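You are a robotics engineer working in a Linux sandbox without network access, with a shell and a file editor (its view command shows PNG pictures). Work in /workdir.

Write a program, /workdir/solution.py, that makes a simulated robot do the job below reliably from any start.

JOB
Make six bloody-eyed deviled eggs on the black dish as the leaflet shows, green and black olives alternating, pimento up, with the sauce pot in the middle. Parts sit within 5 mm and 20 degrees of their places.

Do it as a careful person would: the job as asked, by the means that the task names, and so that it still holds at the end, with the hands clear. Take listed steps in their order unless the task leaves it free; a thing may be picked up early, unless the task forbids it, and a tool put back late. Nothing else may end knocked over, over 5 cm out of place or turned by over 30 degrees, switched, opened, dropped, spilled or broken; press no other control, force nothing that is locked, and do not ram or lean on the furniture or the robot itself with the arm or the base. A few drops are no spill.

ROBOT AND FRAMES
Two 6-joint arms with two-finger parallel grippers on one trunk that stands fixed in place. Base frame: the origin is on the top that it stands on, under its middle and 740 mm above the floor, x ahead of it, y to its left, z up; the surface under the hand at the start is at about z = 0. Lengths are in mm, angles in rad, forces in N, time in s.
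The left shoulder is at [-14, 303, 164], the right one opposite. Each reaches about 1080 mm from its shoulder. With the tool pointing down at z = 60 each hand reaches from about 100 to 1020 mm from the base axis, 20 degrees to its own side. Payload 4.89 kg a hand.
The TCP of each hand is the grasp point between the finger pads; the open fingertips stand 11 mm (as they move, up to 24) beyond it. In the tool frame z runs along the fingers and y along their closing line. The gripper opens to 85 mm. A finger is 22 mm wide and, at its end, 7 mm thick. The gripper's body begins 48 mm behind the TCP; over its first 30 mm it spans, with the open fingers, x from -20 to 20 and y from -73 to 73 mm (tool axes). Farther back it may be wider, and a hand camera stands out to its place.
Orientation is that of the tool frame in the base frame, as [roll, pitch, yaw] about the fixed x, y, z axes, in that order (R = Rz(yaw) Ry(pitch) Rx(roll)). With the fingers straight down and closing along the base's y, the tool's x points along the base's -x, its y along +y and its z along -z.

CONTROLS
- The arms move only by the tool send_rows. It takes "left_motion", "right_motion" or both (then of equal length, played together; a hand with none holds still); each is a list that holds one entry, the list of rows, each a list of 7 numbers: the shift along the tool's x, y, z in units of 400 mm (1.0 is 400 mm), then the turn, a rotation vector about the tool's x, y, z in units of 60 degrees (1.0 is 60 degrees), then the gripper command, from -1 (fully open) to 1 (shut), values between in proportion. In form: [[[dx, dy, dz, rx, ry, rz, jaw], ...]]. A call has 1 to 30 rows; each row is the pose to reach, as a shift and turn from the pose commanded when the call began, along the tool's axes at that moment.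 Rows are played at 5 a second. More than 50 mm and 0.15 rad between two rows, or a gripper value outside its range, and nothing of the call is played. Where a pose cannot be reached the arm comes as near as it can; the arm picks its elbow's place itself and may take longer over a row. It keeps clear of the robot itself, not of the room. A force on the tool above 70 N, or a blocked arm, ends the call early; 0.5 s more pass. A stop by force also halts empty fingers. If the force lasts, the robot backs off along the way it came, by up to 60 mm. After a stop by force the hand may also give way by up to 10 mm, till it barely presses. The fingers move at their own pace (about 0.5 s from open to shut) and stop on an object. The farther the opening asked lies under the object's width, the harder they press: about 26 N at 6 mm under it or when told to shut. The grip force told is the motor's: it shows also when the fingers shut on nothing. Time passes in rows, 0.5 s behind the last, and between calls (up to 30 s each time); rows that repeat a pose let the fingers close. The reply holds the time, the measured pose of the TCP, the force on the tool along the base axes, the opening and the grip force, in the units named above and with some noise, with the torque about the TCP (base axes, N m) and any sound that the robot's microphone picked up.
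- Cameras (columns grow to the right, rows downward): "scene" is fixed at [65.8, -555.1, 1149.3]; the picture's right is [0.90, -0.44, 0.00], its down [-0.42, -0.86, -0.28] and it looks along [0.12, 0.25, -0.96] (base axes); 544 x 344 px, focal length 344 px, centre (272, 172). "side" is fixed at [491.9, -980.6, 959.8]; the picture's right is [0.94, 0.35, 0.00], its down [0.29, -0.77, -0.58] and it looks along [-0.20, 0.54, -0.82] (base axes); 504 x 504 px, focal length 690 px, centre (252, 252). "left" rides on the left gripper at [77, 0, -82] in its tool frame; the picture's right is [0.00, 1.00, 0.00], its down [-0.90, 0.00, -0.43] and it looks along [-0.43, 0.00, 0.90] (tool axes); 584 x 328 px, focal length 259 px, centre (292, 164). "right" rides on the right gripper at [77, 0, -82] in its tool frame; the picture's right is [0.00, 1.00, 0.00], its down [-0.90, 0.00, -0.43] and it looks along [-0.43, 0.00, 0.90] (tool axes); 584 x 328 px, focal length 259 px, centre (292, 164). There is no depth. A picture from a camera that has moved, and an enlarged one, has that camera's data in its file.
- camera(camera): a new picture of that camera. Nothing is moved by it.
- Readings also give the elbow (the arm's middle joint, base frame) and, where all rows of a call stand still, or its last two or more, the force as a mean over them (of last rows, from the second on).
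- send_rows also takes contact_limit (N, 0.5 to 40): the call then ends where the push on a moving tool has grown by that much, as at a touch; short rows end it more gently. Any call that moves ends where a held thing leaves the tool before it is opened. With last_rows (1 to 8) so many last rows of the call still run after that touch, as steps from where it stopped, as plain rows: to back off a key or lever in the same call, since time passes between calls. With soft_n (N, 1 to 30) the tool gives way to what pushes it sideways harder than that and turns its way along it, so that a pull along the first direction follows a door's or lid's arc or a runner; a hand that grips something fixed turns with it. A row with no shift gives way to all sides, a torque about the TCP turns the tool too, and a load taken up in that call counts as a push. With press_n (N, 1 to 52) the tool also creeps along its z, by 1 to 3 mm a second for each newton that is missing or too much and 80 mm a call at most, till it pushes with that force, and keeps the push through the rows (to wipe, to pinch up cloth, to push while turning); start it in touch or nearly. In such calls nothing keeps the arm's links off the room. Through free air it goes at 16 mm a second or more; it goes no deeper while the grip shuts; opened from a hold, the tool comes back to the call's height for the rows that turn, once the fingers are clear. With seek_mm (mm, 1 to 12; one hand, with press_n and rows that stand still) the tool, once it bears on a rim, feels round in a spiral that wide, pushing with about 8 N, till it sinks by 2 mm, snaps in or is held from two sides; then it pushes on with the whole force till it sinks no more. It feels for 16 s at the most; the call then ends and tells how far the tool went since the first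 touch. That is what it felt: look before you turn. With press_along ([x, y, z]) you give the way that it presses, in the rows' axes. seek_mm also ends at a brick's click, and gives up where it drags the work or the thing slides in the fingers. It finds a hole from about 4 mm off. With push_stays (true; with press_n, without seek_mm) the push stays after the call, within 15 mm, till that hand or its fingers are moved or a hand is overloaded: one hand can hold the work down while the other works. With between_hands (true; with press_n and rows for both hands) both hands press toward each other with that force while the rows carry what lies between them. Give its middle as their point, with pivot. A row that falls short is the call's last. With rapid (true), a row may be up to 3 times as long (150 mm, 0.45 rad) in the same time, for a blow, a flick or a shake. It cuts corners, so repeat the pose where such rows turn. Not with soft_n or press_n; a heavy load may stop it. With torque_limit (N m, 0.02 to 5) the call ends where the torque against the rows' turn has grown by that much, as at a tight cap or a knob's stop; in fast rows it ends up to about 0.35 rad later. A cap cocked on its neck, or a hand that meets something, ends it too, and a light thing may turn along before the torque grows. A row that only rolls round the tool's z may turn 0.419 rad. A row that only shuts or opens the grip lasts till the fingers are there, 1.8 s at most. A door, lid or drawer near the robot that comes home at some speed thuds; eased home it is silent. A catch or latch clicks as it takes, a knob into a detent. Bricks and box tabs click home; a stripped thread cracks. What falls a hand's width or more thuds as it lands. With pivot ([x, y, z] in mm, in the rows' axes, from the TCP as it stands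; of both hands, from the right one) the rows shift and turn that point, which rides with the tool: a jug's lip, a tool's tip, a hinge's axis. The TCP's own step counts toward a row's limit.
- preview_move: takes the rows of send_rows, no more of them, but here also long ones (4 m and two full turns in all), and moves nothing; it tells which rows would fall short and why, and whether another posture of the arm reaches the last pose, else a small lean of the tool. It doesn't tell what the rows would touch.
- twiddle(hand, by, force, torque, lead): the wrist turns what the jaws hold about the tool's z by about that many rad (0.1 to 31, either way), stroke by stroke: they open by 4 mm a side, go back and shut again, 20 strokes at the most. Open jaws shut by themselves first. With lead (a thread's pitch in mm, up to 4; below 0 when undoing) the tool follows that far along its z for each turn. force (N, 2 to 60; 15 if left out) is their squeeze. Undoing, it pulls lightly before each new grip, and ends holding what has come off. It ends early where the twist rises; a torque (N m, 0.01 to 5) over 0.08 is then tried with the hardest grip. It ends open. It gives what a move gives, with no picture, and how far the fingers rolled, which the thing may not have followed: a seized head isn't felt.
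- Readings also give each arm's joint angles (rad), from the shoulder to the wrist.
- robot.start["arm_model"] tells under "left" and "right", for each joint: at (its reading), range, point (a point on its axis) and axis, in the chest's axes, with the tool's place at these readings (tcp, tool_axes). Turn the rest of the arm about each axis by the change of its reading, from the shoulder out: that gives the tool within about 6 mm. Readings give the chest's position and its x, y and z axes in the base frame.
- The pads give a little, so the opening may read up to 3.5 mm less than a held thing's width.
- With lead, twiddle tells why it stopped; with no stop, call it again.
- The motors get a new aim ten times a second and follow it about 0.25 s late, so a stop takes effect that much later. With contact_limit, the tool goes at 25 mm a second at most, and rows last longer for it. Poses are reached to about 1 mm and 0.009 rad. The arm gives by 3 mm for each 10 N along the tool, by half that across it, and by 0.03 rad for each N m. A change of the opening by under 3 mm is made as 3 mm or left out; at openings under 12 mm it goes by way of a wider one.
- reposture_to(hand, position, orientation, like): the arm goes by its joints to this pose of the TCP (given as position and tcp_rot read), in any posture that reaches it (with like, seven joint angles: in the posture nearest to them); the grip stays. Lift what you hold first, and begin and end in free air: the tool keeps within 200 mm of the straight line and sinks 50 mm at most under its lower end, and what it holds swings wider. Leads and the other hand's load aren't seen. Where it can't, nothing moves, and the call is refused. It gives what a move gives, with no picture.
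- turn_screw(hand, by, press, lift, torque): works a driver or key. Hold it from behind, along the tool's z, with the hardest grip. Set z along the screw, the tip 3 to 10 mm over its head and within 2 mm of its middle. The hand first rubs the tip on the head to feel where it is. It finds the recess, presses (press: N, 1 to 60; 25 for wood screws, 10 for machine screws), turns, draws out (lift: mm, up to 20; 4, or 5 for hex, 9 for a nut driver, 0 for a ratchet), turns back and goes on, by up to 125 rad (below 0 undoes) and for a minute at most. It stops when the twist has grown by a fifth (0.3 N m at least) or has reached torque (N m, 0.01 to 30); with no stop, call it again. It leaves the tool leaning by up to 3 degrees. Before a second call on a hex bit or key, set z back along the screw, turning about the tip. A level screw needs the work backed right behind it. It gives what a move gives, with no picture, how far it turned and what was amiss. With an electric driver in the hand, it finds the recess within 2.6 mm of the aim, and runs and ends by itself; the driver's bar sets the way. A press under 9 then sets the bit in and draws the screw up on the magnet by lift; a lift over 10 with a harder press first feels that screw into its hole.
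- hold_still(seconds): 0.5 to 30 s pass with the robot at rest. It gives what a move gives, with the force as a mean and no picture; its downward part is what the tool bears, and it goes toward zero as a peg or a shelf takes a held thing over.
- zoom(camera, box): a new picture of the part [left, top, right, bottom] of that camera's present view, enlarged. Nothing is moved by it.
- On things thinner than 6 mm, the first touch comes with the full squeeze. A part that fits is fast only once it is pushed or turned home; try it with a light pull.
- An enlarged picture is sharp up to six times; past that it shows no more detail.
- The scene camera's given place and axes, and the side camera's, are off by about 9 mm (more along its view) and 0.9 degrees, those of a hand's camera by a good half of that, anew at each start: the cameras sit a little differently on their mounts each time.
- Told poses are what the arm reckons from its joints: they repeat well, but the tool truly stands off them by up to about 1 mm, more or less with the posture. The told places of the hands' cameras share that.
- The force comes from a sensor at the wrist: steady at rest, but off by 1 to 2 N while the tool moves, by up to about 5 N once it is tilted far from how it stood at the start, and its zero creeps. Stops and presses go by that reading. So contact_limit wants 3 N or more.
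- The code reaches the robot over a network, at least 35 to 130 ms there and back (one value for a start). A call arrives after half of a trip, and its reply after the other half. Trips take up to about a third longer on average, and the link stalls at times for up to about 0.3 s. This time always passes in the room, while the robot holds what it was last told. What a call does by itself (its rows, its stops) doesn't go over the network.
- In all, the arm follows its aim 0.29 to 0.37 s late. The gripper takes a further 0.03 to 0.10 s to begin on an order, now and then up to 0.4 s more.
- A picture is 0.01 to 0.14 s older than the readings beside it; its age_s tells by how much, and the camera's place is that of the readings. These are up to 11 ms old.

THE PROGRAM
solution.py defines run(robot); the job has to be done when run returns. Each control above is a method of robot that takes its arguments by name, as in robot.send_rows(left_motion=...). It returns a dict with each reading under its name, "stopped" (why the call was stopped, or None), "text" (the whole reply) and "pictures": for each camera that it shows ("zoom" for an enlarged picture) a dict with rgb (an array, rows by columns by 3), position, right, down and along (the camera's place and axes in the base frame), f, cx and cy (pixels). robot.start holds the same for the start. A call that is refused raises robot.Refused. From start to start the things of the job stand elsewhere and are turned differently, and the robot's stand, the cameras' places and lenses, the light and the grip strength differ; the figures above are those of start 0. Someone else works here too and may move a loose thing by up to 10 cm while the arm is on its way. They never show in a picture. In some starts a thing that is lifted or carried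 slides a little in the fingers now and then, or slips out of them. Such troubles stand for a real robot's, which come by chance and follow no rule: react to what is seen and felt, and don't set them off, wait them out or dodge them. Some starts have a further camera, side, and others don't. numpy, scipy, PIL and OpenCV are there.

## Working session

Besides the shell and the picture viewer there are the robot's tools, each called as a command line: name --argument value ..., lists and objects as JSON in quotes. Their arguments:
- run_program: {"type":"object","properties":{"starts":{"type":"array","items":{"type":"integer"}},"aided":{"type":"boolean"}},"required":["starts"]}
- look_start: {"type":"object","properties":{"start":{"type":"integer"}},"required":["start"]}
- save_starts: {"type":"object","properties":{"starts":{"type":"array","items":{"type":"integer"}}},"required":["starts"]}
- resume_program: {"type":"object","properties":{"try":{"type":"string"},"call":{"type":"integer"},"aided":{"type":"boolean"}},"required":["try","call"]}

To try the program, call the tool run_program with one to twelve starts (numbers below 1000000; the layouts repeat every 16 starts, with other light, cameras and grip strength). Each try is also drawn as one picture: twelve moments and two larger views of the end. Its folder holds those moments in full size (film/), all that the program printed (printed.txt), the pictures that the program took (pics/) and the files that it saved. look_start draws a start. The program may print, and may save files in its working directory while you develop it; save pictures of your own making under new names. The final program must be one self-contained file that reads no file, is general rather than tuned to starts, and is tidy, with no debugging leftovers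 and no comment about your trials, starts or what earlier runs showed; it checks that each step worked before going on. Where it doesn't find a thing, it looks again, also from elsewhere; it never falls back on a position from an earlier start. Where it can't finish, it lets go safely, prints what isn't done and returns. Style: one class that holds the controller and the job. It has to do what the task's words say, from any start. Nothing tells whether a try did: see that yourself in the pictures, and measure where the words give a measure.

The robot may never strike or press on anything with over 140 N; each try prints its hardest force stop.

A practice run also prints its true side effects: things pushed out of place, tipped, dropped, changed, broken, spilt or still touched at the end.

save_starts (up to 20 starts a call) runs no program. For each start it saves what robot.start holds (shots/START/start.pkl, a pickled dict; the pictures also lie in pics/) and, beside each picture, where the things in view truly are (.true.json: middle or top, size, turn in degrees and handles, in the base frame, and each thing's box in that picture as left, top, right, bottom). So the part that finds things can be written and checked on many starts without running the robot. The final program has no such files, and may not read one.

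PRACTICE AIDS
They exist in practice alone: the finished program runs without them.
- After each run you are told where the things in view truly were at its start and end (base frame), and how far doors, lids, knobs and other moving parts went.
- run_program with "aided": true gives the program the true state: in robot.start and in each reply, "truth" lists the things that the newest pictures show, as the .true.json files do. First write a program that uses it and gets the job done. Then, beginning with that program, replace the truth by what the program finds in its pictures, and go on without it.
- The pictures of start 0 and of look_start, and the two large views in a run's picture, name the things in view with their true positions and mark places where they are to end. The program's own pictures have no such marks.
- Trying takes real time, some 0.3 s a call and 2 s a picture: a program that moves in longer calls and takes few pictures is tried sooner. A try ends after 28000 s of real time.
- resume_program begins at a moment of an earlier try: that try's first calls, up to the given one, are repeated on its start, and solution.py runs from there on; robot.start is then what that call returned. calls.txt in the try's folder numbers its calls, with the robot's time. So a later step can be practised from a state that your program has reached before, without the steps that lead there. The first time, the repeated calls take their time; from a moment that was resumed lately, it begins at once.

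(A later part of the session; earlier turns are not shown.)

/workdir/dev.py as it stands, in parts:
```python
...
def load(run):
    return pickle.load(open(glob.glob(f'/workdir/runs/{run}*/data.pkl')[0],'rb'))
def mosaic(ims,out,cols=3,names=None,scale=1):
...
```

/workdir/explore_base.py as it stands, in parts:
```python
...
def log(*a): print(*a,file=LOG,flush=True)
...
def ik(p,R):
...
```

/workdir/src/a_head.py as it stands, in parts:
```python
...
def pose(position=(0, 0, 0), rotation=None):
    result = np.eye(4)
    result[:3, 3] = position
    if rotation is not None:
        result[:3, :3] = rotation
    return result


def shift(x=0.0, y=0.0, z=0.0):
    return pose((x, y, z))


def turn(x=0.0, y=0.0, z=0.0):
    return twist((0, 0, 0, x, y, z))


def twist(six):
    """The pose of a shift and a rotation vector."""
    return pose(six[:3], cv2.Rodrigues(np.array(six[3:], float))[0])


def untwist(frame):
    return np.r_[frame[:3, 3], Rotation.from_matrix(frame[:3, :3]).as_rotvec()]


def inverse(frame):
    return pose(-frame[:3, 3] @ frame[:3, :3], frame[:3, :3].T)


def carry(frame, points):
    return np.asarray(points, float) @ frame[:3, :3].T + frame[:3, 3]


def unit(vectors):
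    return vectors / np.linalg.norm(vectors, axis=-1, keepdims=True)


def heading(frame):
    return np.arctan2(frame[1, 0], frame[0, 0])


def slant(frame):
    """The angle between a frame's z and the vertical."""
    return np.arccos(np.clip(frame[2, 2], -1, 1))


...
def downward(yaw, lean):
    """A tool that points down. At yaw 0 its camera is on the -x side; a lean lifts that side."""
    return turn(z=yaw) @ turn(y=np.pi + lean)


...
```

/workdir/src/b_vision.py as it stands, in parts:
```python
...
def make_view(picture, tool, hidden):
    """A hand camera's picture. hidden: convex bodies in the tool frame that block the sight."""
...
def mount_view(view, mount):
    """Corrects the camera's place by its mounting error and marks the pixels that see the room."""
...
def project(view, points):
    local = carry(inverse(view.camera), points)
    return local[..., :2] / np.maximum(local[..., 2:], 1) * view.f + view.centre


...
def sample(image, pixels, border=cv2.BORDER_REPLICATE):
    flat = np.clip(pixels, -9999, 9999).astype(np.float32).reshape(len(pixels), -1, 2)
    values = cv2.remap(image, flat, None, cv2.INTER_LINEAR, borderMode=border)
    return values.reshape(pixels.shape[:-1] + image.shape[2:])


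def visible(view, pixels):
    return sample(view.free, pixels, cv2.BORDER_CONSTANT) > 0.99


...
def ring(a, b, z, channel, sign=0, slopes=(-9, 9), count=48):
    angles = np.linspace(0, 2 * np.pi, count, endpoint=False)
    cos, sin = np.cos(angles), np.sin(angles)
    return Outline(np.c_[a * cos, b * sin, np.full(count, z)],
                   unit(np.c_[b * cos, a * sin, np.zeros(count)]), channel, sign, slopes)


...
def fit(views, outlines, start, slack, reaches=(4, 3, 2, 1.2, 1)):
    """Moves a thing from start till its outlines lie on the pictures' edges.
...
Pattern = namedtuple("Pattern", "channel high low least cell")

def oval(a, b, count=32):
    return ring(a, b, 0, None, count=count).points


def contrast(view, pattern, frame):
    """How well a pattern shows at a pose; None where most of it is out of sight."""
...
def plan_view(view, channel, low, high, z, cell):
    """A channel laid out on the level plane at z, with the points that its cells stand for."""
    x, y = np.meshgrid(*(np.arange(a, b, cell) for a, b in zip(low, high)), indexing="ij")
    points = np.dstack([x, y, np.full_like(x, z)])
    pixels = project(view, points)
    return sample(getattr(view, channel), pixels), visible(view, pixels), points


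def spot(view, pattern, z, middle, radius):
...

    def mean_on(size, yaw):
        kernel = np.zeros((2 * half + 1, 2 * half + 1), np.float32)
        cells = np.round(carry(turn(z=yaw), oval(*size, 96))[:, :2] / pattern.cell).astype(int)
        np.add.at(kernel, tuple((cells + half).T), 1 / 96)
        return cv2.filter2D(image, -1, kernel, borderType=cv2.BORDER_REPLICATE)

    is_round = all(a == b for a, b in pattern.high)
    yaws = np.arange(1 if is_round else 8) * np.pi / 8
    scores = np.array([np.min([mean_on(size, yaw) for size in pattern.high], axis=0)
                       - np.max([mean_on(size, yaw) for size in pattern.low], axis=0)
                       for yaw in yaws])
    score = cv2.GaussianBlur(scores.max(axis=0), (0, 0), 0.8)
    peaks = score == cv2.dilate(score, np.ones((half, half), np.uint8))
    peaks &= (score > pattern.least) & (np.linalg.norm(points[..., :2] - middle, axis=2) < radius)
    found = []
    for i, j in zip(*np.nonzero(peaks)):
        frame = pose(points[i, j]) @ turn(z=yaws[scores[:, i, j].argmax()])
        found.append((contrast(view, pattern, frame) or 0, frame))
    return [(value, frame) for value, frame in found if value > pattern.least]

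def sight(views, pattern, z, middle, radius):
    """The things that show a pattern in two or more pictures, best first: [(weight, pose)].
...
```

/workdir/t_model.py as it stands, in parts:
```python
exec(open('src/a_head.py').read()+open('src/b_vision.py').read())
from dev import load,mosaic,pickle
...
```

```bash
cd /workdir && python3 - <<'E'
s=open('src/b_vision.py').read()
a=s.index('    def mean_on(size, yaw):'); b=s.index('    score = cv2.GaussianBlur(scores.max')
s=s[:a]+'''    def response(yaw):
        kernel = np.zeros((2 * half + 1, 2 * half + 1), np.float32)
        for sizes, sign in ((pattern.high, 1), (pattern.low, -1)):
            for size in sizes:
                cells = np.round(carry(turn(z=yaw), oval(*size, 96))[:, :2] / pattern.cell)
                np.add.at(kernel, tuple(cells.astype(int).T + half), sign / 96 / len(sizes))
        return cv2.filter2D(image, -1, kernel, borderType=cv2.BORDER_REPLICATE)

    is_round = all(a == b for a, b in pattern.high)
    yaws = np.arange(1 if is_round else 8) * np.pi / 8
    scores = np.array([response(yaw) for yaw in yaws])
'''+s[b:]
s=s.replace('''def oval(a, b, count=32):''','''@functools.lru_cache(maxsize=None)
def oval(a, b, count=32):''')
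s+='''

def stereo_points(first, second):
    """The points that two pictures agree on; the second is taken to the right of the first."""
    baseline = second.camera[:3, 3] - first.camera[:3, 3]
    right = unit(baseline)
    down = unit(np.cross(first.camera[:3, 2], right))
    common = pose(first.camera[:3, 3], np.c_[right, down, np.cross(right, down)])
    lens = np.array([[first.f, 0, first.centre[0]], [0, first.f, first.centre[1]], [0, 0, 1]])
    size, most = first.light.shape[::-1], 112
    images, free, slopes = [], [], []
    for view in (first, second):
        warp = lens @ common[:3, :3].T @ view.camera[:3, :3] @ np.linalg.inv(lens)
        image = cv2.warpPerspective(cv2.GaussianBlur(view.rgb, (0, 0), 0.6), warp, size,
                                    borderMode=cv2.BORDER_REPLICATE)
        images.append(cv2.copyMakeBorder(image, 0, 0, most, 0, cv2.BORDER_CONSTANT))
        free.append(cv2.warpPerspective(cv2.erode(view.free, np.ones((9, 9))), warp, size))
        grey = np.log(cv2.cvtColor(image, cv2.COLOR_RGB2GRAY).astype(np.float32) + 20)
        slopes.append(cv2.Sobel(grey, -1, 1, 0) / 8)
    matcher = cv2.StereoSGBM_create(0, most, 5, P1=600, P2=4000, disp12MaxDiff=1, uniquenessRatio=12,
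                                    speckleWindowSize=60, speckleRange=1, mode=cv2.STEREO_SGBM_MODE_HH4)
    disparity = matcher.compute(*images)[:, most:] / 16
    rows, columns = np.indices(disparity.shape)
    partner = np.dstack([columns - disparity, rows])
    here, there = slopes[0], sample(slopes[1], partner)
    both, own, other = (cv2.blur(product, (7, 7)) for product in (here * there, here ** 2, there ** 2))
    good = (disparity > 8) & (np.abs(here) > 0.02) & (both > 0.8 * np.sqrt(np.abs(own * other)))
    good &= (free[0] > 0.99) & (sample(free[1], partner) > 0.99) & (partner[..., 0] > 4)
    rays = np.c_[columns[good], rows[good], np.ones(good.sum())] @ np.linalg.inv(lens).T
    return carry(common, rays * (first.f * np.linalg.norm(baseline) / disparity[good])[:, None])


def standing_columns(points, cell=5, lowest=20):
    """Points that fill the room between the table and what stands on it."""
    points = points[(points[:, 2] > lowest) & (points[:, 2] < 400)]
    points = points[cKDTree(points).query_ball_point(points, 6, return_length=True) >= 7]
    tops = {}
    for x, y, z in points[np.argsort(points[:, 2])]:
        tops[round(x / cell) * cell, round(y / cell) * cell] = z
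    columns = [(x, y, z) for (x, y), top in tops.items() for z in np.arange(top, 0, -12 - top / 20)]
    return np.array(columns, float).reshape(-1, 3)


def solve_mount(sightings, places):
    """The camera's mounting error that lets the lines of sight to each thing meet.

    sightings: (view, the thing's number, its pixel). Gives the mount and the typical miss in mm.
    """
    def misses(unknown):
        mount, points = twist(unknown[:6]), unknown[6:].reshape(-1, 3)
        result = []
        for view, number, pixel in sightings:
            local = carry(inverse(view.told @ mount), points[number])
            result.append(local[:2] - local[2] * (pixel - view.centre) / view.f)
        return np.concatenate(result)

    start = np.r_[np.zeros(6), np.ravel(places)]
    spread = np.r_[5, 5, 5, 0.01, 0.01, 0.01, np.full(len(start) - 6, 20)]
    best = least_squares(lambda unknown: np.r_[misses(unknown) / 0.25, (unknown - start) / spread],
                         start, x_scale=spread, loss="cauchy", f_scale=2, max_nfev=40).x
    return twist(best[:6]), np.median(np.abs(misses(best)))
'''
open('src/b_vision.py','w').write(s)
E
cat > src/c_things.py <<'E'


# ---------------------------------------------------------------------------- the things

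# size: length, width and height. rim and hollow: its outlines; what is put into it hides the second.
# rise: how far its top stands over that of what it sits in. The pads bear on it at contact below its
# top, their lowest corner reaches depth below it, and they shut by squeeze more than its width.
Kind = namedtuple("Kind", "name size rim hollow pattern rise contact depth squeeze")

EGG = Kind("egg half", (55, 42, 20),
           [ring(24.6, 18.25, 0, "red", 1), ring(27, 20.5, 0, "red", -1, (-9, 0.1))],
           [ring(14.05, 14.05, 0, "light"), ring(8.45, 8.45, -8.5, "light", 0, (-9, 0.4), 24)],
           Pattern("pink", [(25.8, 19.4)], [(19.5, 15), (32, 26)], 0.02, 2),
           rise=13, contact=2, depth=10, squeeze=2.9)
YOLK = Kind("yolk", (29, 29, 22),
            [ring(13, 13, 0, "light", count=24)],
            [ring(10.35, 10.35, 0, "light"), ring(8.1, 8.1, -4.5, "light", 0, (-9, 0.2))],
            Pattern("amber", [(4, 4), (10.5, 10.5)], [(20, 20)], 0.15, 2),
            rise=14, contact=4, depth=12, squeeze=2.9)
OLIVE = Kind("olive", (18, 18, 14),
             [ring(4.15, 4.15, 0, "red", -1, count=24), ring(8.83, 8.83, -0.5, "light")], [],
             Pattern("pink", [(1.5, 1.5)], [(7, 7), (11, 11)], 0.1, 1.2),
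             rise=9, contact=2, depth=7.5, squeeze=2)
POT = Kind("sauce pot", (46, 46, 36),
           [ring(23, 23, 0, "light", -1), ring(19.9, 19.9, 0, "light", 1),
            ring(19.6, 19.6, -6.2, "red", -1, (-9, -0.05))], [],
           Pattern("crimson", [(6, 6), (14, 14)], [(27, 27)], 0.12, 2.5),
           rise=29, contact=2, depth=18, squeeze=6)

DISH_RADIUS, DISH_TOP = 110, 15
DISH_PATTERN = Pattern("dark", [(38, 38), (98, 98)], [(122, 122)], 0.1, 4)
DISH_RIM = [ring(108.6, 108.6, 0, "light", 0, (-9, 0), 96), ring(109, 109, -12, "light", 0, (0.1, 9), 96)]
DISH_MIDDLE = [ring(21.4, 21.4, 0, "light")]
WELL = [ring(25.2, 19.3, 0, "light", count=32), ring(16.5, 12.6, -7, "light", 0, (-9, 0.7), 24)]
WELLS = [turn(z=k * np.pi / 3) @ shift(68) for k in range(6)]


def hull(kind, frame):
    """Points on a part's outside."""
    length, width, height = kind.size
    rings = [share * oval(length / 2, width / 2) - z * height * UP
             for share, z in ((0.3, 0), (0.7, 0), (1, 0), (0.95, 0.4), (0.6, 1))]
    return carry(frame, np.vstack(rings))


def nearest(views, point, count):
    """The pictures that show a point largest."""
    showing = [view for view in views if visible(view, project(view, np.array([point])))[0]]
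    return sorted(showing, key=lambda view: np.linalg.norm(view.camera[:3, 3] - point) / view.f)[:count]


def measure(views, kind, guess):
    """The pose of a part near guess, level or askew, and the agreement there."""
    outlines, slack = kind.rim + kind.hollow, (6, 6, 6, 0.3, 0.3, 0.5 if kind is EGG else 0.01)
    best = fit(views, outlines, guess, slack, (6, 4, 3, 2, 1.2, 1))
    for tip, side in itertools.product((0.4, 0.75), np.arange(8) * np.pi / 4):
        if best[1] > 0.75:
            break
        start = pose(guess[:3, 3]) @ turn(tip * np.cos(side), tip * np.sin(side)) @ turn(z=heading(guess))
        best = max(best, fit(views, outlines, start, slack), key=lambda result: result[1])
    return best
E
cat > t_disc.py <<'E'
import sys,time
for f in ('a_head','b_vision','c_things'): exec(open(f'src/{f}.py').read())
from dev import load,mosaic,pickle
cals=pickle.load(open('cals.pkl','rb'))
def box(x,y,z): return np.array(list(itertools.product(x,y,z)),float)
FING=[b*[1,s,1] for s in (1,-1) for b in (box((-12,12),(41,52),(-28,12)),box((-18,18),(36,75),(-50,-18)))]
def V(p,s): return mount_view(make_view(p,pose(*p['tool']),FING),twist(cals[s]))
if __name__=='__main__':
  for s in map(int,sys.argv[1:]):
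    D=load('007_start%d'%s); d=D['pics']; vs=[V(p,s) for k,p in d.items() if k[0]=='s']
    print('==',s)
    for kind,cnt in ((EGG,6),(YOLK,6),(OLIVE,6),(POT,1)):
        t=time.time(); F=sight(vs,kind.pattern,kind.size[2]+(4 if kind is not POT else -6),(330,-250),650); t1=time.time()-t
        T=[t for t in D['extra'] if kind.name in t['name']]
        out=[]
        for w,P in F[:cnt+4]:
            e=min([np.linalg.norm(P[:2,3]-t['centre'][:2]) for t in T]+[99])
            vv=nearest(vs,P[:3,3],6); P0=P.copy(); P0[2,3]=np.clip(P0[2,3],kind.size[2],kind.size[2]+9)
            Q,a=fit(vv,kind.rim+kind.hollow,P0,(6,6,6,.1,.1,.5))
            c=[contrast(v,kind.pattern,P) for v in vs]; c=np.median([x for x in c if x is not None]+[0])
            out.append('%.1f/%.2f/%.2f:'%(w,c,a)+('z%.0f'%(Q[2,3]) if e<12 else '(%d,%d,%d)'%tuple(P[:3,3])))
        print('  %-8s %.1fs n=%d'%(kind.name,t1,len(F)),' '.join(out))
E
nproc; for s in 0 1 2 3 4 5 6 7; do OMP_NUM_THREADS=1 python3 t_disc.py $s > /tmp/d$s.txt 2>&1 & done; wait; cat /tmp/d[0-7].txt
```

```text
2
== 0
  egg half 15.8s n=6 2.9/0.23/0.64:z27 2.7/0.23/0.71:z27 2.2/0.28/0.61:z19 1.4/0.23/0.65:z27 0.9/0.16/0.63:z19 0.9/0.10/0.61:(109,-263,17)
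  yolk     5.3s n=20 5.7/0.66/0.56:z22 5.1/0.63/0.52:z23 5.1/0.66/0.50:z22 3.9/0.65/0.51:z23 3.8/0.65/0.61:(282,-607,18) 3.5/0.61/0.56:z22 2.7/0.70/0.42:(252,70,27) 1.8/0.34/0.29:(146,-866,12) 1.8/0.29/0.32:(143,-807,12) 1.7/0.31/0.33:(140,-747,11)
  olive    14.9s n=127 6.6/0.40/0.78:z15 6.1/0.45/0.76:(368,-482,18) 6.1/0.43/0.70:z12 5.7/0.41/0.69:z17 5.7/0.40/0.65:z16 5.5/0.37/0.66:z17 3.4/0.15/0.31:(330,-149,24) 2.9/-0.06/0.37:(426,-110,19) 2.7/0.13/0.49:(340,-127,21) 2.6/0.12/0.32:(518,-50,12)
  sauce pot 3.6s n=2 7.5/0.60/0.69:(466,-472,31) 0.4/0.10/0.10:(442,68,30)
== 1
  egg half 16.1s n=8 1.5/0.22/0.65:z20 1.4/0.24/0.66:(130,115,18) 1.2/0.24/0.72:z28 1.1/0.17/0.66:z19 0.9/0.19/0.68:z28 0.4/0.00/0.48:z20 0.1/-0.14/0.31:(319,-859,18) 0.1/-0.02/0.27:(314,-774,23)
  yolk     7.3s n=25 6.5/0.70/0.54:z23 5.7/0.74/0.53:z23 5.5/0.67/0.58:z23 5.3/0.71/0.57:z23 4.7/0.72/0.52:(256,-415,16) 4.5/0.69/0.56:z24 2.2/0.36/0.32:(138,-548,13) 2.1/0.36/0.32:(145,-669,13) 1.8/0.45/0.39:(68,-552,12) 1.6/0.41/0.30:(70,-611,11)
  olive    13.1s n=119 7.3/0.45/0.56:z18 6.9/0.35/0.70:(344,-291,19) 6.8/0.37/0.62:z18 4.7/0.42/0.60:z16 4.5/0.46/0.64:z16 3.8/0.36/0.70:z19 1.8/0.41/0.27:(499,-706,54) 1.8/0.21/0.39:(164,-62,15) 1.8/0.01/0.26:(561,19,16) 1.7/-0.03/0.25:(547,-98,14)
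  sauce pot 3.2s n=2 7.7/0.60/0.67:(455,-286,32) 1.4/0.31/0.09:(441,270,28)
== 2
  egg half 18.9s n=5 1.8/0.23/0.67:z20 1.4/0.15/0.63:z27 0.9/0.17/0.69:z28 0.5/0.16/0.64:z27 0.4/0.08/0.63:z19
  yolk     6.6s n=22 6.4/0.68/0.52:z24 6.4/0.73/0.54:z23 5.8/0.74/0.53:z23 5.6/0.69/0.53:(264,-463,18) 5.3/0.68/0.55:z23 4.1/0.69/0.54:z23 1.8/0.45/0.33:(19,-600,15) 1.7/0.43/0.31:(25,-720,13) 1.7/0.42/0.30:(87,-596,10) 1.6/0.40/0.30:(91,-656,12)
  olive    18.2s n=122 7.8/0.48/0.60:z17 6.6/0.46/0.57:z17 6.2/0.35/0.70:(354,-341,19) 6.0/0.49/0.56:z17 5.6/0.37/0.71:z18 5.6/0.42/0.78:z18 2.1/-0.03/0.32:(518,-286,14) 2.0/-0.00/0.23:(527,-29,19) 2.0/0.04/0.39:(412,16,11) 2.0/-0.04/0.27:(523,-79,17)
  sauce pot 0.8s n=2 7.5/0.60/0.66:(427,-342,32) 0.9/0.22/0.06:(391,220,26)
== 3
  egg half 16.5s n=7 1.5/0.28/0.68:z28 1.5/0.28/0.73:z28 1.4/0.23/0.66:z20 1.3/0.22/0.66:(106,-90,18) 1.2/0.25/0.65:z20 1.0/0.22/0.68:z28 0.1/-0.03/0.26:(271,-823,13)
  yolk     6.4s n=16 6.1/0.65/0.56:z24 5.9/0.73/0.58:z25 5.4/0.67/0.52:(257,-460,18) 5.2/0.62/0.56:z24 4.4/0.61/0.57:z24 3.9/0.64/0.58:z24 1.6/0.40/0.26:(19,-601,13) 1.5/0.38/0.36:(87,-598,11) 1.4/0.32/0.33:(25,-722,13) 1.4/0.36/0.29:(90,-658,9)
  olive    13.0s n=136 8.5/0.52/0.64:z19 7.3/0.55/0.59:z17 6.9/0.42/0.66:(340,-333,19) 5.7/0.37/0.75:z18 5.1/0.49/0.49:z18 5.1/0.40/0.66:z20 3.6/0.22/0.36:(294,-28,22) 3.4/0.09/0.36:(323,-15,21) 2.5/0.23/0.34:(310,-29,25) 2.0/-0.04/0.42:(514,-127,20)
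  sauce pot 2.6s n=2 8.0/0.60/0.76:(462,-444,32) 1.5/0.30/0.16:(391,219,26)
== 4
  egg half 18.5s n=6 3.1/0.22/0.66:(424,-181,25) 2.6/0.18/0.61:z27 2.2/0.20/0.65:z27 1.5/0.19/0.61:z19 1.0/0.10/0.62:z20 1.0/0.19/0.62:z19
  yolk     7.1s n=25 3.8/0.65/0.57:z23 3.2/0.57/0.57:z23 3.1/0.77/0.55:z23 3.0/0.34/0.32:(200,20,27) 2.8/0.41/0.54:(148,-667,17) 2.4/0.51/0.58:z25 2.1/0.38/0.55:z24 1.6/0.20/0.22:(204,13,11) 1.6/0.36/0.33:(21,-800,16) 1.3/0.29/0.35:(91,-798,13)
  olive    17.6s n=144 4.1/-0.03/0.33:(417,-204,22) 3.6/0.05/0.25:(439,-161,21) 3.4/0.10/0.31:(311,-42,22) 3.1/0.02/0.32:(435,-77,18) 3.0/0.38/0.71:(240,-547,20) 2.9/0.08/0.45:(429,-97,23) 2.8/-0.03/0.37:(389,-89,17) 2.8/0.44/0.75:z17 2.8/0.47/0.75:z17 2.7/0.37/0.76:z17
  sauce pot 0.8s n=2 4.9/0.31/0.64:(317,-590,35) 2.3/0.26/0.22:(391,20,26)
== 5
  egg half 17.8s n=6 1.3/0.18/0.64:z19 0.9/0.23/0.63:z20 0.9/0.16/0.62:z19 0.8/0.13/0.63:z18 0.8/0.12/0.66:z28 0.5/0.08/0.60:(390,61,26)
  yolk     7.5s n=27 6.4/0.71/0.54:z23 5.7/0.60/0.51:z22 5.0/0.56/0.57:(245,-451,18) 4.9/0.53/0.57:z23 4.6/0.52/0.55:z23 4.3/0.58/0.56:z23 1.7/0.43/0.33:(18,-599,11) 1.7/0.42/0.31:(88,-596,10) 1.6/0.38/0.37:(24,-721,10) 1.5/0.40/0.31:(90,-656,10)
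  olive    13.0s n=126 7.4/0.42/0.53:z17 6.6/0.39/0.59:(338,-331,18) 5.9/0.40/0.53:z17 4.7/0.36/0.60:z18 3.6/0.35/0.45:z17 3.3/0.30/0.68:z17 1.9/-0.02/0.34:(451,-762,31) 1.9/-0.01/0.26:(520,-58,19) 1.8/-0.03/0.32:(524,-35,20) 1.8/-0.02/0.39:(522,-132,21)
  sauce pot 2.1s n=2 7.2/0.60/0.51:(553,-426,33) 0.4/0.19/0.08:(391,220,28)
== 6
  egg half 16.1s n=6 2.6/0.17/0.64:(425,-165,25) 2.2/0.13/0.62:z27 2.1/0.16/0.63:z27 1.2/0.16/0.63:z26 0.8/0.12/0.62:z27 0.7/0.11/0.62:z19
  yolk     5.6s n=17 5.5/0.70/0.49:z22 4.3/0.74/0.46:z21 4.3/0.72/0.47:z21 4.1/0.69/0.48:(245,-658,18) 3.9/0.67/0.48:z21 3.6/0.61/0.51:z23 3.2/0.55/0.41:(200,20,26) 1.9/0.45/0.36:(19,-799,14) 1.7/0.41/0.38:(90,-857,12) 1.7/0.39/0.31:(86,-797,11)
  olive    18.1s n=123 4.9/0.36/0.66:(340,-540,18) 4.8/0.40/0.50:z17 4.0/0.36/0.58:z16 3.9/0.32/0.63:z19 3.6/0.36/0.56:z19 3.2/0.36/0.53:z17 2.7/0.03/0.41:(446,-167,17) 2.4/0.09/0.34:(421,-190,23) 2.3/0.00/0.23:(444,-147,15) 2.3/0.17/0.31:(453,-99,26)
  sauce pot 1.5s n=2 5.5/0.58/0.48:(420,-580,32) 1.8/0.19/0.11:(391,21,25)
== 7
  egg half 17.5s n=7 1.2/0.19/0.66:z20 1.1/0.28/0.72:z19 0.9/0.30/0.71:(282,219,18) 0.8/0.12/0.64:z27 0.5/0.22/0.69:z28 0.1/-0.18/0.32:(321,-858,16) 0.1/-0.04/0.32:(312,-770,23)
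  yolk     4.8s n=22 6.5/0.69/0.58:z25 6.1/0.66/0.51:z24 5.7/0.62/0.56:z24 5.1/0.59/0.57:z25 4.0/0.62/0.57:z25 4.0/0.68/0.55:(283,-413,16) 2.4/0.37/0.38:(138,-547,15) 2.3/0.40/0.36:(142,-606,15) 2.3/0.39/0.35:(145,-666,14) 1.9/0.48/0.41:(69,-549,14)
  olive    13.9s n=115 8.3/0.42/0.69:(371,-290,19) 8.2/0.52/0.66:z19 7.5/0.45/0.52:z18 6.8/0.52/0.73:z17 6.7/0.36/0.70:z20 6.0/0.44/0.67:z20 1.8/-0.03/0.36:(578,9,18) 1.7/-0.02/0.34:(498,-708,23) 1.6/-0.02/0.31:(559,-65,15) 1.5/0.17/0.42:(138,-160,20)
  sauce pot 4.1s n=2 7.8/0.60/0.66:(461,-295,33) 1.6/0.30/0.08:(442,271,24)
```

```bash
cd /workdir && python3 - <<'E'
from t_disc import *
ims=[];names=[]
for s,pts in ((2,[(394,11,29),(395,150,29)]),(7,[(441,203,22)]),(1,[(606,140,20)])):
    d=load('007_start%d'%s)['pics']
    for P in pts:
        for k,p in d.items():
            if k[0]=='s' and k[-1]=='a':
                v=V(p,s); u=project(v,np.array(P,float))
                if 0<u[0]<584 and 0<u[1]<328:
                    im,seen,_=plan_view(v,'rgb',np.array(P[:2])-70,np.array(P[:2])+70,P[2],.7); ims.append(im); names.append('%d %s %s'%(s,P[:2],k))
from PIL import Image
import json
for s,P in ((10,(223,184,14)),(15,(364,-34,14)),(7,(441,203,12))):
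    st=pickle.load(open(f'shots/{s}/start.pkl','rb'))
    for c,p in st['pictures'].items():
        v=make_view(p,np.eye(4),[]); u=project(v,np.array(P,float)); h,w=v.light.shape
        if 20<u[0]<w-20 and 20<u[1]<h-20:
            u=u.astype(int); r=int(v.f*60/np.linalg.norm(v.camera[:3,3]-P)); ims.append(cv2.resize(v.rgb[max(u[1]-r,0):u[1]+r,max(u[0]-r,0):u[0]+r],(200,200),interpolation=cv2.INTER_CUBIC)); names.append('%d %s'%(s,c))
mosaic(ims,'view/a.png',8,names)
E
```

```text
(no output)
```

View /workdir/view/a.png

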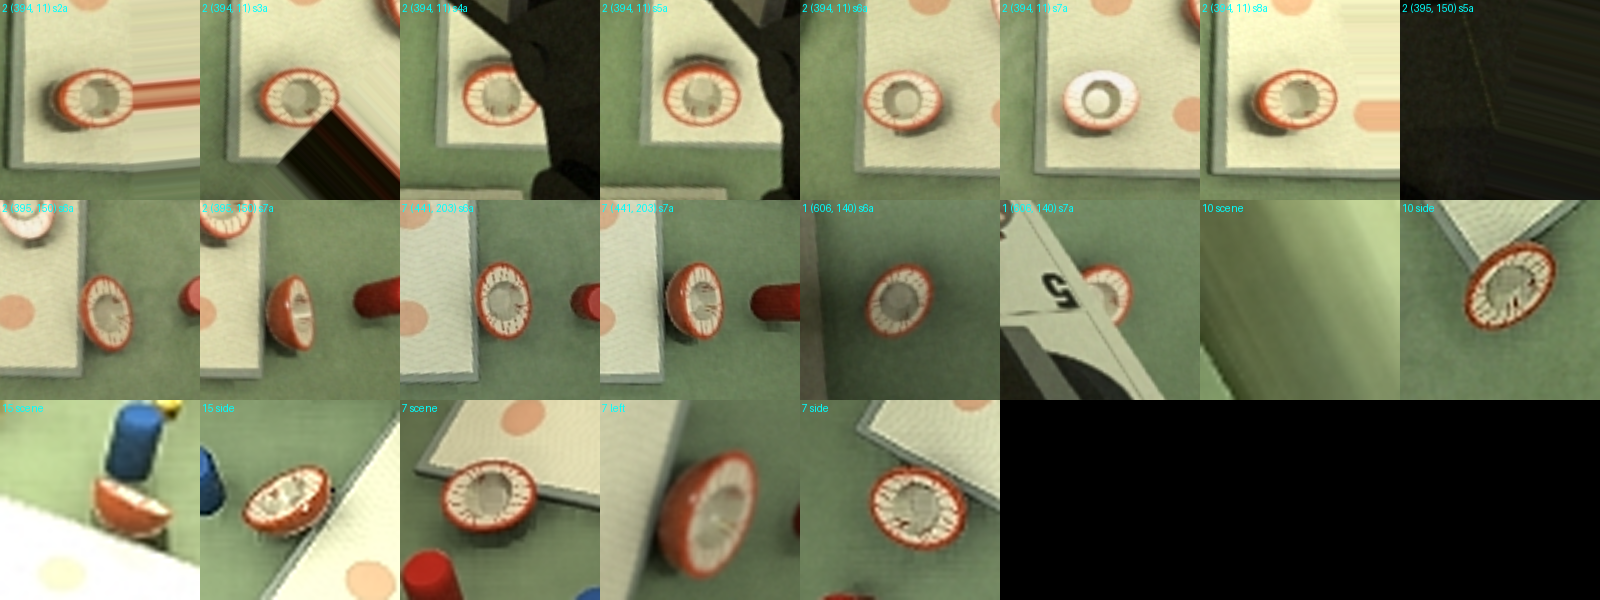

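```bash
cd /workdir && python3 - <<'E'
s=open('src/c_things.py').read()
s=s.replace('"name size rim hollow pattern rise','"name size rim hollow patterns rise')
s=s.replace('''           Pattern("pink", [(25.8, 19.4)], [(19.5, 15), (32, 26)], 0.02, 2),
''','''           [Pattern("pink", [(25.8, 19.4)], [(19.5, 15), (32, 26)], 0.02, 2)]
           + [Pattern("pink", [band], [(5, 5), (34, 30)], 0.08, 2.5)
              for band in ((25, 16), (25, 13), (21.5, 18.5))],
''')
s=s.replace('''            Pattern("amber", [(4, 4), (10.5, 10.5)], [(20, 20)], 0.15, 2),''','''            [Pattern("amber", [(4, 4), (10.5, 10.5)], [(20, 20)], 0.15, 2)],''')
s=s.replace('''             Pattern("pink", [(1.5, 1.5)], [(7, 7), (11, 11)], 0.1, 1.2),''','''             [Pattern("pink", [(1.5, 1.5)], [(7, 7), (11, 11)], 0.1, 1.2)],''')
s=s.replace('''           Pattern("crimson", [(6, 6), (14, 14)], [(27, 27)], 0.12, 2.5),''','''           [Pattern("crimson", [(6, 6), (14, 14)], [(27, 27)], 0.12, 2.5)],''')
open('src/c_things.py','w').write(s)
E
cat > t_tilt.py <<'E'
from t_disc import *
for s in (2,7):
    D=load('007_start%d'%s); d=D['pics']; vs=[V(p,s) for k,p in d.items() if k[0]=='s']
    known=[P for w,P in sight(vs,EGG.patterns[0],24,(330,-250),650)[:5]]
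    for pat in EGG.patterns[1:]:
        t=time.time(); F=[(w,P) for w,P in sight(vs,pat,24,(330,-250),650) if min(gap(P,k) for k in known)>35]; print(s,pat.high,len(F),time.time()-t)
        for w,P in F[:5]:
            t=time.time(); P0=P.copy(); P0[2,3]=np.clip(P0[2,3],20,29); Q,a=measure(nearest(vs,P[:3,3],4),EGG,P0)
            print('   %.2f'%w,P[:3,3],'->',Q[:3,3],Q[:3,2],'tilt %.0f yaw %.0f a %.2f t %.1f'%(np.degrees(slant(Q)),np.degrees(heading(Q)),a,time.time()-t))
    print([t for t in D['extra'] if t['tilt']])
E
python3 t_tilt.py
```

```text
2 [(25, 16)] 1 2.533470392227173
   0.62 [403.22 155.21  16.69] -> [402.93 157.85  19.47] [-0.06  0.53  0.84] tilt 33 yaw 14 a 0.56 t 1.1
2 [(25, 13)] 1 2.0991876125335693
   0.49 [403.15 153.46  17.21] -> [403.31 156.1   18.91] [-0.03  0.69  0.72] tilt 44 yaw 27 a 0.56 t 0.7
2 [(21.5, 18.5)] 2 1.859217643737793
   0.35 [403.22 155.21  16.69] -> [402.93 157.85  19.47] [-0.06  0.53  0.84] tilt 33 yaw 14 a 0.56 t 0.8
   0.27 [ 266.72 -818.      5.27] -> [ 267.35 -816.62   25.76] [ 0.52 -0.04  0.86] tilt 31 yaw 66 a 0.32 t 1.0
[]
7 [(25, 16)] 1 2.481796979904175
   1.31 [441.02 204.83  18.59] -> [441.54 206.39  19.12] [0.05 0.46 0.89] tilt 28 yaw 24 a 0.63 t 1.1
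7 [(25, 13)] 1 2.450565814971924
   0.89 [440.99 203.82  18.61] -> [441.38 206.32  19.9 ] [-0.03  0.45  0.89] tilt 27 yaw 5 a 0.61 t 1.1
7 [(21.5, 18.5)] 3 2.3513972759246826
   0.97 [440.53 205.56  17.16] -> [441.51 206.39  18.67] [0.07 0.47 0.88] tilt 28 yaw 22 a 0.64 t 1.1
   0.28 [ 393.78 -891.39   25.96] -> [ 390.77 -894.46   22.13] [ 0.22 -0.29  0.93] tilt 22 yaw 154 a 0.39 t 0.5
   0.25 [ 318.07 -853.86   12.47] -> [ 318.58 -852.02   22.92] [-0.05  0.    1.  ] tilt 3 yaw 162 a 0.37 t 1.1
[{'name': 'dyed egg half', 'centre': [441.0, 203.0, 12.0], 'size': [55.0, 42.0, 20.0], 'yaw': 11.0, 'tilt': 19, 'foot_top_z': [-6.0, 30.0]}]
```

```bash
cd /workdir && sed -i 's/for band in ((25, 16), (25, 13), (21.5, 18.5))\],/for band in ((25, 15), (21.5, 18.5))],/; s/def measure(views, kind, guess):/def measure(views, kind, guess, enough):/; s/if best\[1\] > 0.75:/if best[1] > enough:/' src/c_things.py
cat > src/d_arm.py <<'E'


# ---------------------------------------------------------------------------- the right arm

SHOULDER = np.array([60.0, -420.0, 164.0])
UPPER_ARM, FOREARM, SIDE_STEP, WRIST, HAND = 425, 392, 134, 100, 242
WIDE_OPEN = 85
ROW_UNITS = np.array([400, 400, 400, np.pi / 3, np.pi / 3, np.pi / 3])
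ROOMY = 25

# The robot's own fixed bodies: the ends and the radius of each.
TRUNK = [((0, 0, 0), (0, 0, 55), 50), ((-70, 0, 80), (55, 0, 85), 38), ((-5, 0, 95), (-130, 0, 500), 24),
         ((60, -420, 0), (60, -420, 20), 76), ((60, -420, 20), (60, -420, 220), 60)]


def wrap(angle):
    return (angle + np.pi) % (2 * np.pi) - np.pi


def radius(frame):
    return np.linalg.norm(frame[:2, 3] - SHOULDER[:2])


def bearing(point):
    return np.arctan2(point[1] - SHOULDER[1], point[0] - SHOULDER[0])


def posture(tool):
    """How the arm stands, elbow up, with the TCP at a pose; None where it cannot.

    Gives the turn of its base, the roll of its hand, how much further the elbow could fold before
    the arm met itself, and its links as ends and radius.
    """
    wrist = tool[:3, 3] - HAND * tool[:3, 2]
    reach = np.linalg.norm((wrist - SHOULDER)[:2])
    if reach < SIDE_STEP + 40:
        return None
    swing = bearing(wrist) - np.arcsin(SIDE_STEP / reach)
    out, side = turn(z=swing)[:3, :2].T
    axis = unit(np.cross(tool[:3, 2], side))
    knuckle = wrist - WRIST * axis
    ahead, high = (knuckle - SHOULDER) @ out, knuckle[2] - SHOULDER[2]
    cosine = (ahead ** 2 + high ** 2 - UPPER_ARM ** 2 - FOREARM ** 2) / (2 * UPPER_ARM * FOREARM)
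    if not -1 < cosine < 0.95:
        return None
    bend = np.arccos(cosine)
    lift = np.arctan2(ahead, high) - np.arctan2(FOREARM * np.sin(bend), UPPER_ARM + FOREARM * cosine)
    pitch = lift + bend + np.pi / 2 - np.arctan2(axis @ out, axis[2])
    sway = np.arccos(tool[:3, 2] @ side)
    roll = np.arctan2(tool[:3, 0] @ np.cross(axis, tool[:3, 2]), -tool[:3, 0] @ axis)
    spare = min(2.74, 2.62 + 0.3 * (pitch - 1.8) + 0.4 * max(sway - 1.7, 0)) - bend
    if spare < 0 or abs(roll) > 2.98 or abs(swing) > 2.9 or abs(sway - np.pi / 2) > 1.2:
        return None
    elbow = SHOULDER + UPPER_ARM * (np.sin(lift) * out + np.cos(lift) * UP)
    links = [(wrist + 90 * tool[:3, 2], wrist - 20 * tool[:3, 2], 52), (wrist, knuckle, 58),
             (knuckle, knuckle - 150 * side, 62), (knuckle - SIDE_STEP * side, elbow, 62)]
    return SimpleNamespace(swing=swing, roll=roll, spare=spare, links=links)


def fingertip(opening):
    """How far the fingers reach beyond the TCP."""
    return 24 - 57.15 * (1 - np.sqrt(1 - ((opening / 2 - 5.2) / 57.15) ** 2))


def hand_boxes(opening):
    """The half of the hand on the tool's +y side, pad first, as low and high corners of boxes."""
    pad, tip = opening / 2, fingertip(opening)
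    return np.array([((-11, pad, tip - 38), (11, pad + 7.5, tip)),
                     ((-14, pad + 2, tip - 42), (14, pad + 16, tip - 17)),
                     ((-21, pad - 5, tip - 64), (21, pad + 32, tip - 36)),
                     ((-24, 0, -100), (24, 77, -48)),
                     ((-44, 0, -160), (44, 48, -72)),
                     ((44, 0, -128), (112, 28, -66))])


def corners(boxes):
    """The corners of such boxes and of their mirror images."""
    half = np.array([list(itertools.product(*box.T)) for box in boxes])
    return np.vstack([half, half * (1, -1, 1)])


def trunk_points():
    rings = []
    for first, last, size in TRUNK:
        frame = Rotation.align_vectors([np.subtract(last, first)], [UP])[0].as_matrix()
        rings += [middle + oval(size, size) @ frame.T for middle in np.linspace(first, last, 24)]
    return np.vstack(rings)


def clearance(tool, boxes, obstacles, wall, working=False):
    """The least distance, up to ROOMY, from hand and arm to the obstacles, the table and the wall.

    A working hand may come close to whatever lies under its fingertips.
    """
    arm = posture(tool)
    if arm is None:
        return -ROOMY
    hand = carry(tool, corners(boxes)).reshape(-1, 3)
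    low, high = hand.min(axis=0), hand.max(axis=0)
    room = min(ROOMY, wall - high[0], (ROOMY if working else 1) * low[2])
    floor = low - (ROOMY, ROOMY, 0.5 if working else ROOMY)
    near = obstacles[np.all((obstacles > floor) & (obstacles < high + ROOMY), axis=1)]
    if len(near):
        local = carry(inverse(tool), near)[:, None]
        local[..., 1] = np.abs(local[..., 1])
        outside = np.maximum(np.maximum(boxes[:, 0] - local, local - boxes[:, 1]), 0)
        room = min(room, np.sqrt(np.min(np.sum(outside ** 2, axis=2))))
    for first, last, size in arm.links:
        lowest = min(first[2], last[2]) - size
        room = min(room, wall - max(first[0], last[0]) - size, lowest)
        tall = obstacles[obstacles[:, 2] > lowest - ROOMY] - first
        tall = tall[np.linalg.norm(tall[:, :2] + first[:2] - SHOULDER[:2], axis=1) > 80]
        if len(tall):
            share = np.clip(tall @ (last - first) / np.sum((last - first) ** 2), 0, 1)
            room = min(room, np.linalg.norm(tall - np.outer(share, last - first), axis=1).min() - size)
    return room


def sweep(start, goal, step):
    """Poses up to step apart that lead from start to goal, swinging round the shoulder."""
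    def polar(tool):
        yaw = np.arctan2(-tool[0, 1], tool[1, 1])
        arm = posture(tool)
        about = arm.swing - arm.roll if arm else bearing(tool[:3, 3]) - 0.6
        lean = untwist(inverse(downward(yaw, 0)) @ tool)[3:]
        return np.r_[bearing(tool[:3, 3]), radius(tool), tool[2, 3], about + wrap(yaw - about), lean]

    first, last = polar(start), polar(goal)
    change = last - first
    length = np.linalg.norm((change[0] * max(first[1], last[1]), change[1], change[2]))
    angle = abs(change[3]) + np.linalg.norm(change[4:])
    count = int(max(length / step, angle / min(0.14, step / 100))) + 1
    return [shift(*SHOULDER[:2]) @ shift(r * np.cos(a), r * np.sin(a), z) @ downward(yaw, 0) @ turn(*lean)
            for a, r, z, yaw, *lean in np.linspace(first, last, count + 1)[1:]]


def detours(start, goal):
    """The corners of ways from start to goal: straight, then ever higher, also by the middle ring."""
    def at(tool, z, reach=None):
        level = unit(tool[:2, 3] - SHOULDER[:2]) * (reach or radius(tool))
        return pose((*(SHOULDER[:2] + level), z), tool[:3, :3])

    yield [start, goal]
    for z in max(start[2, 3], goal[2, 3]) + np.array([0, 30, 80, 160, 280]):
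        yield [start, at(start, z), at(goal, z), goal]
        yield [start, at(start, z), at(start, z, 330), at(goal, z, 330), at(goal, z), goal]


def grips(kind):
    """The ways to hold a part, handiest first: the tool in the part's frame, the width and a cost."""
    length, width, _ = kind.size
    result = []
    for angle, lean, less in itertools.product(
            np.arange(0, 360, 15), (0, 9, -9, 18, -18, 26, -26, 33, -33, 40, -40), (0, 3)):
        angle, lean = np.radians(angle), np.radians(lean)
        across = np.hypot(length * np.sin(angle), width * np.cos(angle))
        aside = 5 * np.clip(lean / 0.35, -1, 1)
        margin = (kind.depth - less - kind.contact - (11 - abs(aside)) * np.sin(abs(lean))) / np.cos(lean)
        cost = 2 * abs(lean) + 0.5 * less
        if length > width:
            cost += 0.3 * np.sin(angle) ** 2 + 2.5 * np.sqrt(abs(np.sin(2 * angle)))
        if margin > 2:
            tool = shift(z=-kind.contact) @ downward(angle, lean) @ shift(aside, 0, margin - fingertip(across))
            result.append(SimpleNamespace(tool=tool, width=across, cost=cost,
                                          family=(lean, less, angle if length > width else 0)))
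    return sorted(result, key=lambda grip: grip.cost)
E
python3 - <<'E'
for f in ('a_head','b_vision','c_things','d_arm'): exec(open(f'/workdir/src/{f}.py').read())
import time
np.set_printoptions(precision=2,suppress=True,linewidth=200)
from explore_base import ik
T=shift(400,-300,50)@downward(.4,.3); a=posture(T); print(a.swing,a.roll,a.spare,ik(T[:3,3],T[:3,:3]))
for k in (EGG,YOLK,OLIVE,POT):
    G=grips(k); print(k.name,len(G))
    for g in G:
        if g.family[1]==0 and abs(np.arctan2(-g.tool[0,1],g.tool[1,1]))<1e-6:
            c=carry(g.tool,corners(hand_boxes(g.width)[:1])).reshape(-1,3); print('   lean %.0f low %.1f contact in tool'%(np.degrees(g.family[0]),c[:,2].min()),carry(inverse(g.tool),[0,0,-k.contact])-[0,0,fingertip(g.width)], 'corner x %.1f'%c[c[:,2].argmin(),0)) if k in (OLIVE,) or g.family[0] in (0,np.radians(33)) else None
E
```

```text
  File "<stdin>", line 10
    c=carry(g.tool,corners(hand_boxes(g.width)[:1])).reshape(-1,3); print('   lean %.0f low %.1f contact in tool'%(np.degrees(g.family[0]),c[:,2].min()),carry(inverse(g.tool),[0,0,-k.contact])-[0,0,fingertip(g.width)], 'corner x %.1f'%c[c[:,2].argmin(),0)) if k in (OLIVE,) or g.family[0] in (0,np.radians(33)) else None
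                                                                                                                                                                                                                                                              ^
SyntaxError: closing parenthesis ')' does not match opening parenthesis '['
```

```bash
cd /workdir && python3 - <<'E'
for f in ('a_head','b_vision','c_things','d_arm'): exec(open(f'/workdir/src/{f}.py').read())
np.set_printoptions(precision=2,suppress=True,linewidth=200)
from explore_base import ik
T=shift(400,-300,50)@downward(.4,.3); a=posture(T); print(a.swing,a.roll,a.spare,ik(T[:3,3],T[:3,:3]))
for k in (EGG,YOLK,OLIVE,POT):
    G=grips(k); print(k.name,len(G))
    for g in G:
        if g.family[1]==0 and abs(np.arctan2(-g.tool[0,1],g.tool[1,1]))<1e-6 and round(np.degrees(g.family[0])) in (0,18,-18,33):
            c=carry(g.tool,corners(hand_boxes(g.width)[:1])).reshape(-1,3)
            print('   lean %.0f low %.1f'%(np.degrees(g.family[0]),c[:,2].min()),carry(inverse(g.tool),[0,0,-k.contact])-[0,0,fingertip(g.width)], 'corner x %.1f'%c[c[:,2].argmin(),0])
E
```

```text
0.033920157552468744 -0.35106677139624276 0.4342263390375818 [ 0.03  0.09  2.27  2.08  1.68 -0.35]
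egg half 480
   lean 0 low -10.0 [ 0.  0. -8.] corner x 11.0
   lean 18 low -10.0 [-4.49  0.   -6.3 ] corner x 4.2
   lean -18 low -10.0 [ 4.49  0.   -6.3 ] corner x -4.2
   lean 33 low -10.0 [-5.    0.   -5.64] corner x 2.0
yolk 480
   lean 0 low -12.0 [ 0.  0. -8.] corner x 11.0
   lean 18 low -12.0 [-4.49  0.   -6.3 ] corner x 4.2
   lean -18 low -12.0 [ 4.49  0.   -6.3 ] corner x -4.2
   lean 33 low -12.0 [-5.    0.   -5.64] corner x 2.0
olive 288
   lean 0 low -7.5 [ 0.   0.  -5.5] corner x 11.0
   lean 18 low -7.5 [-4.49  0.   -3.67] corner x 5.1
   lean -18 low -7.5 [ 4.49  0.   -3.67] corner x -5.1
   lean 33 low -7.5 [-5.    0.   -2.66] corner x 3.6
sauce pot 528
   lean 0 low -18.0 [  0.   0. -16.] corner x 11.0
   lean 18 low -18.0 [ -4.49   0.   -14.71] corner x 1.6
   lean -18 low -18.0 [  4.49   0.   -14.71] corner x -1.6
   lean 33 low -18.0 [ -5.     0.   -15.18] corner x -3.2
```

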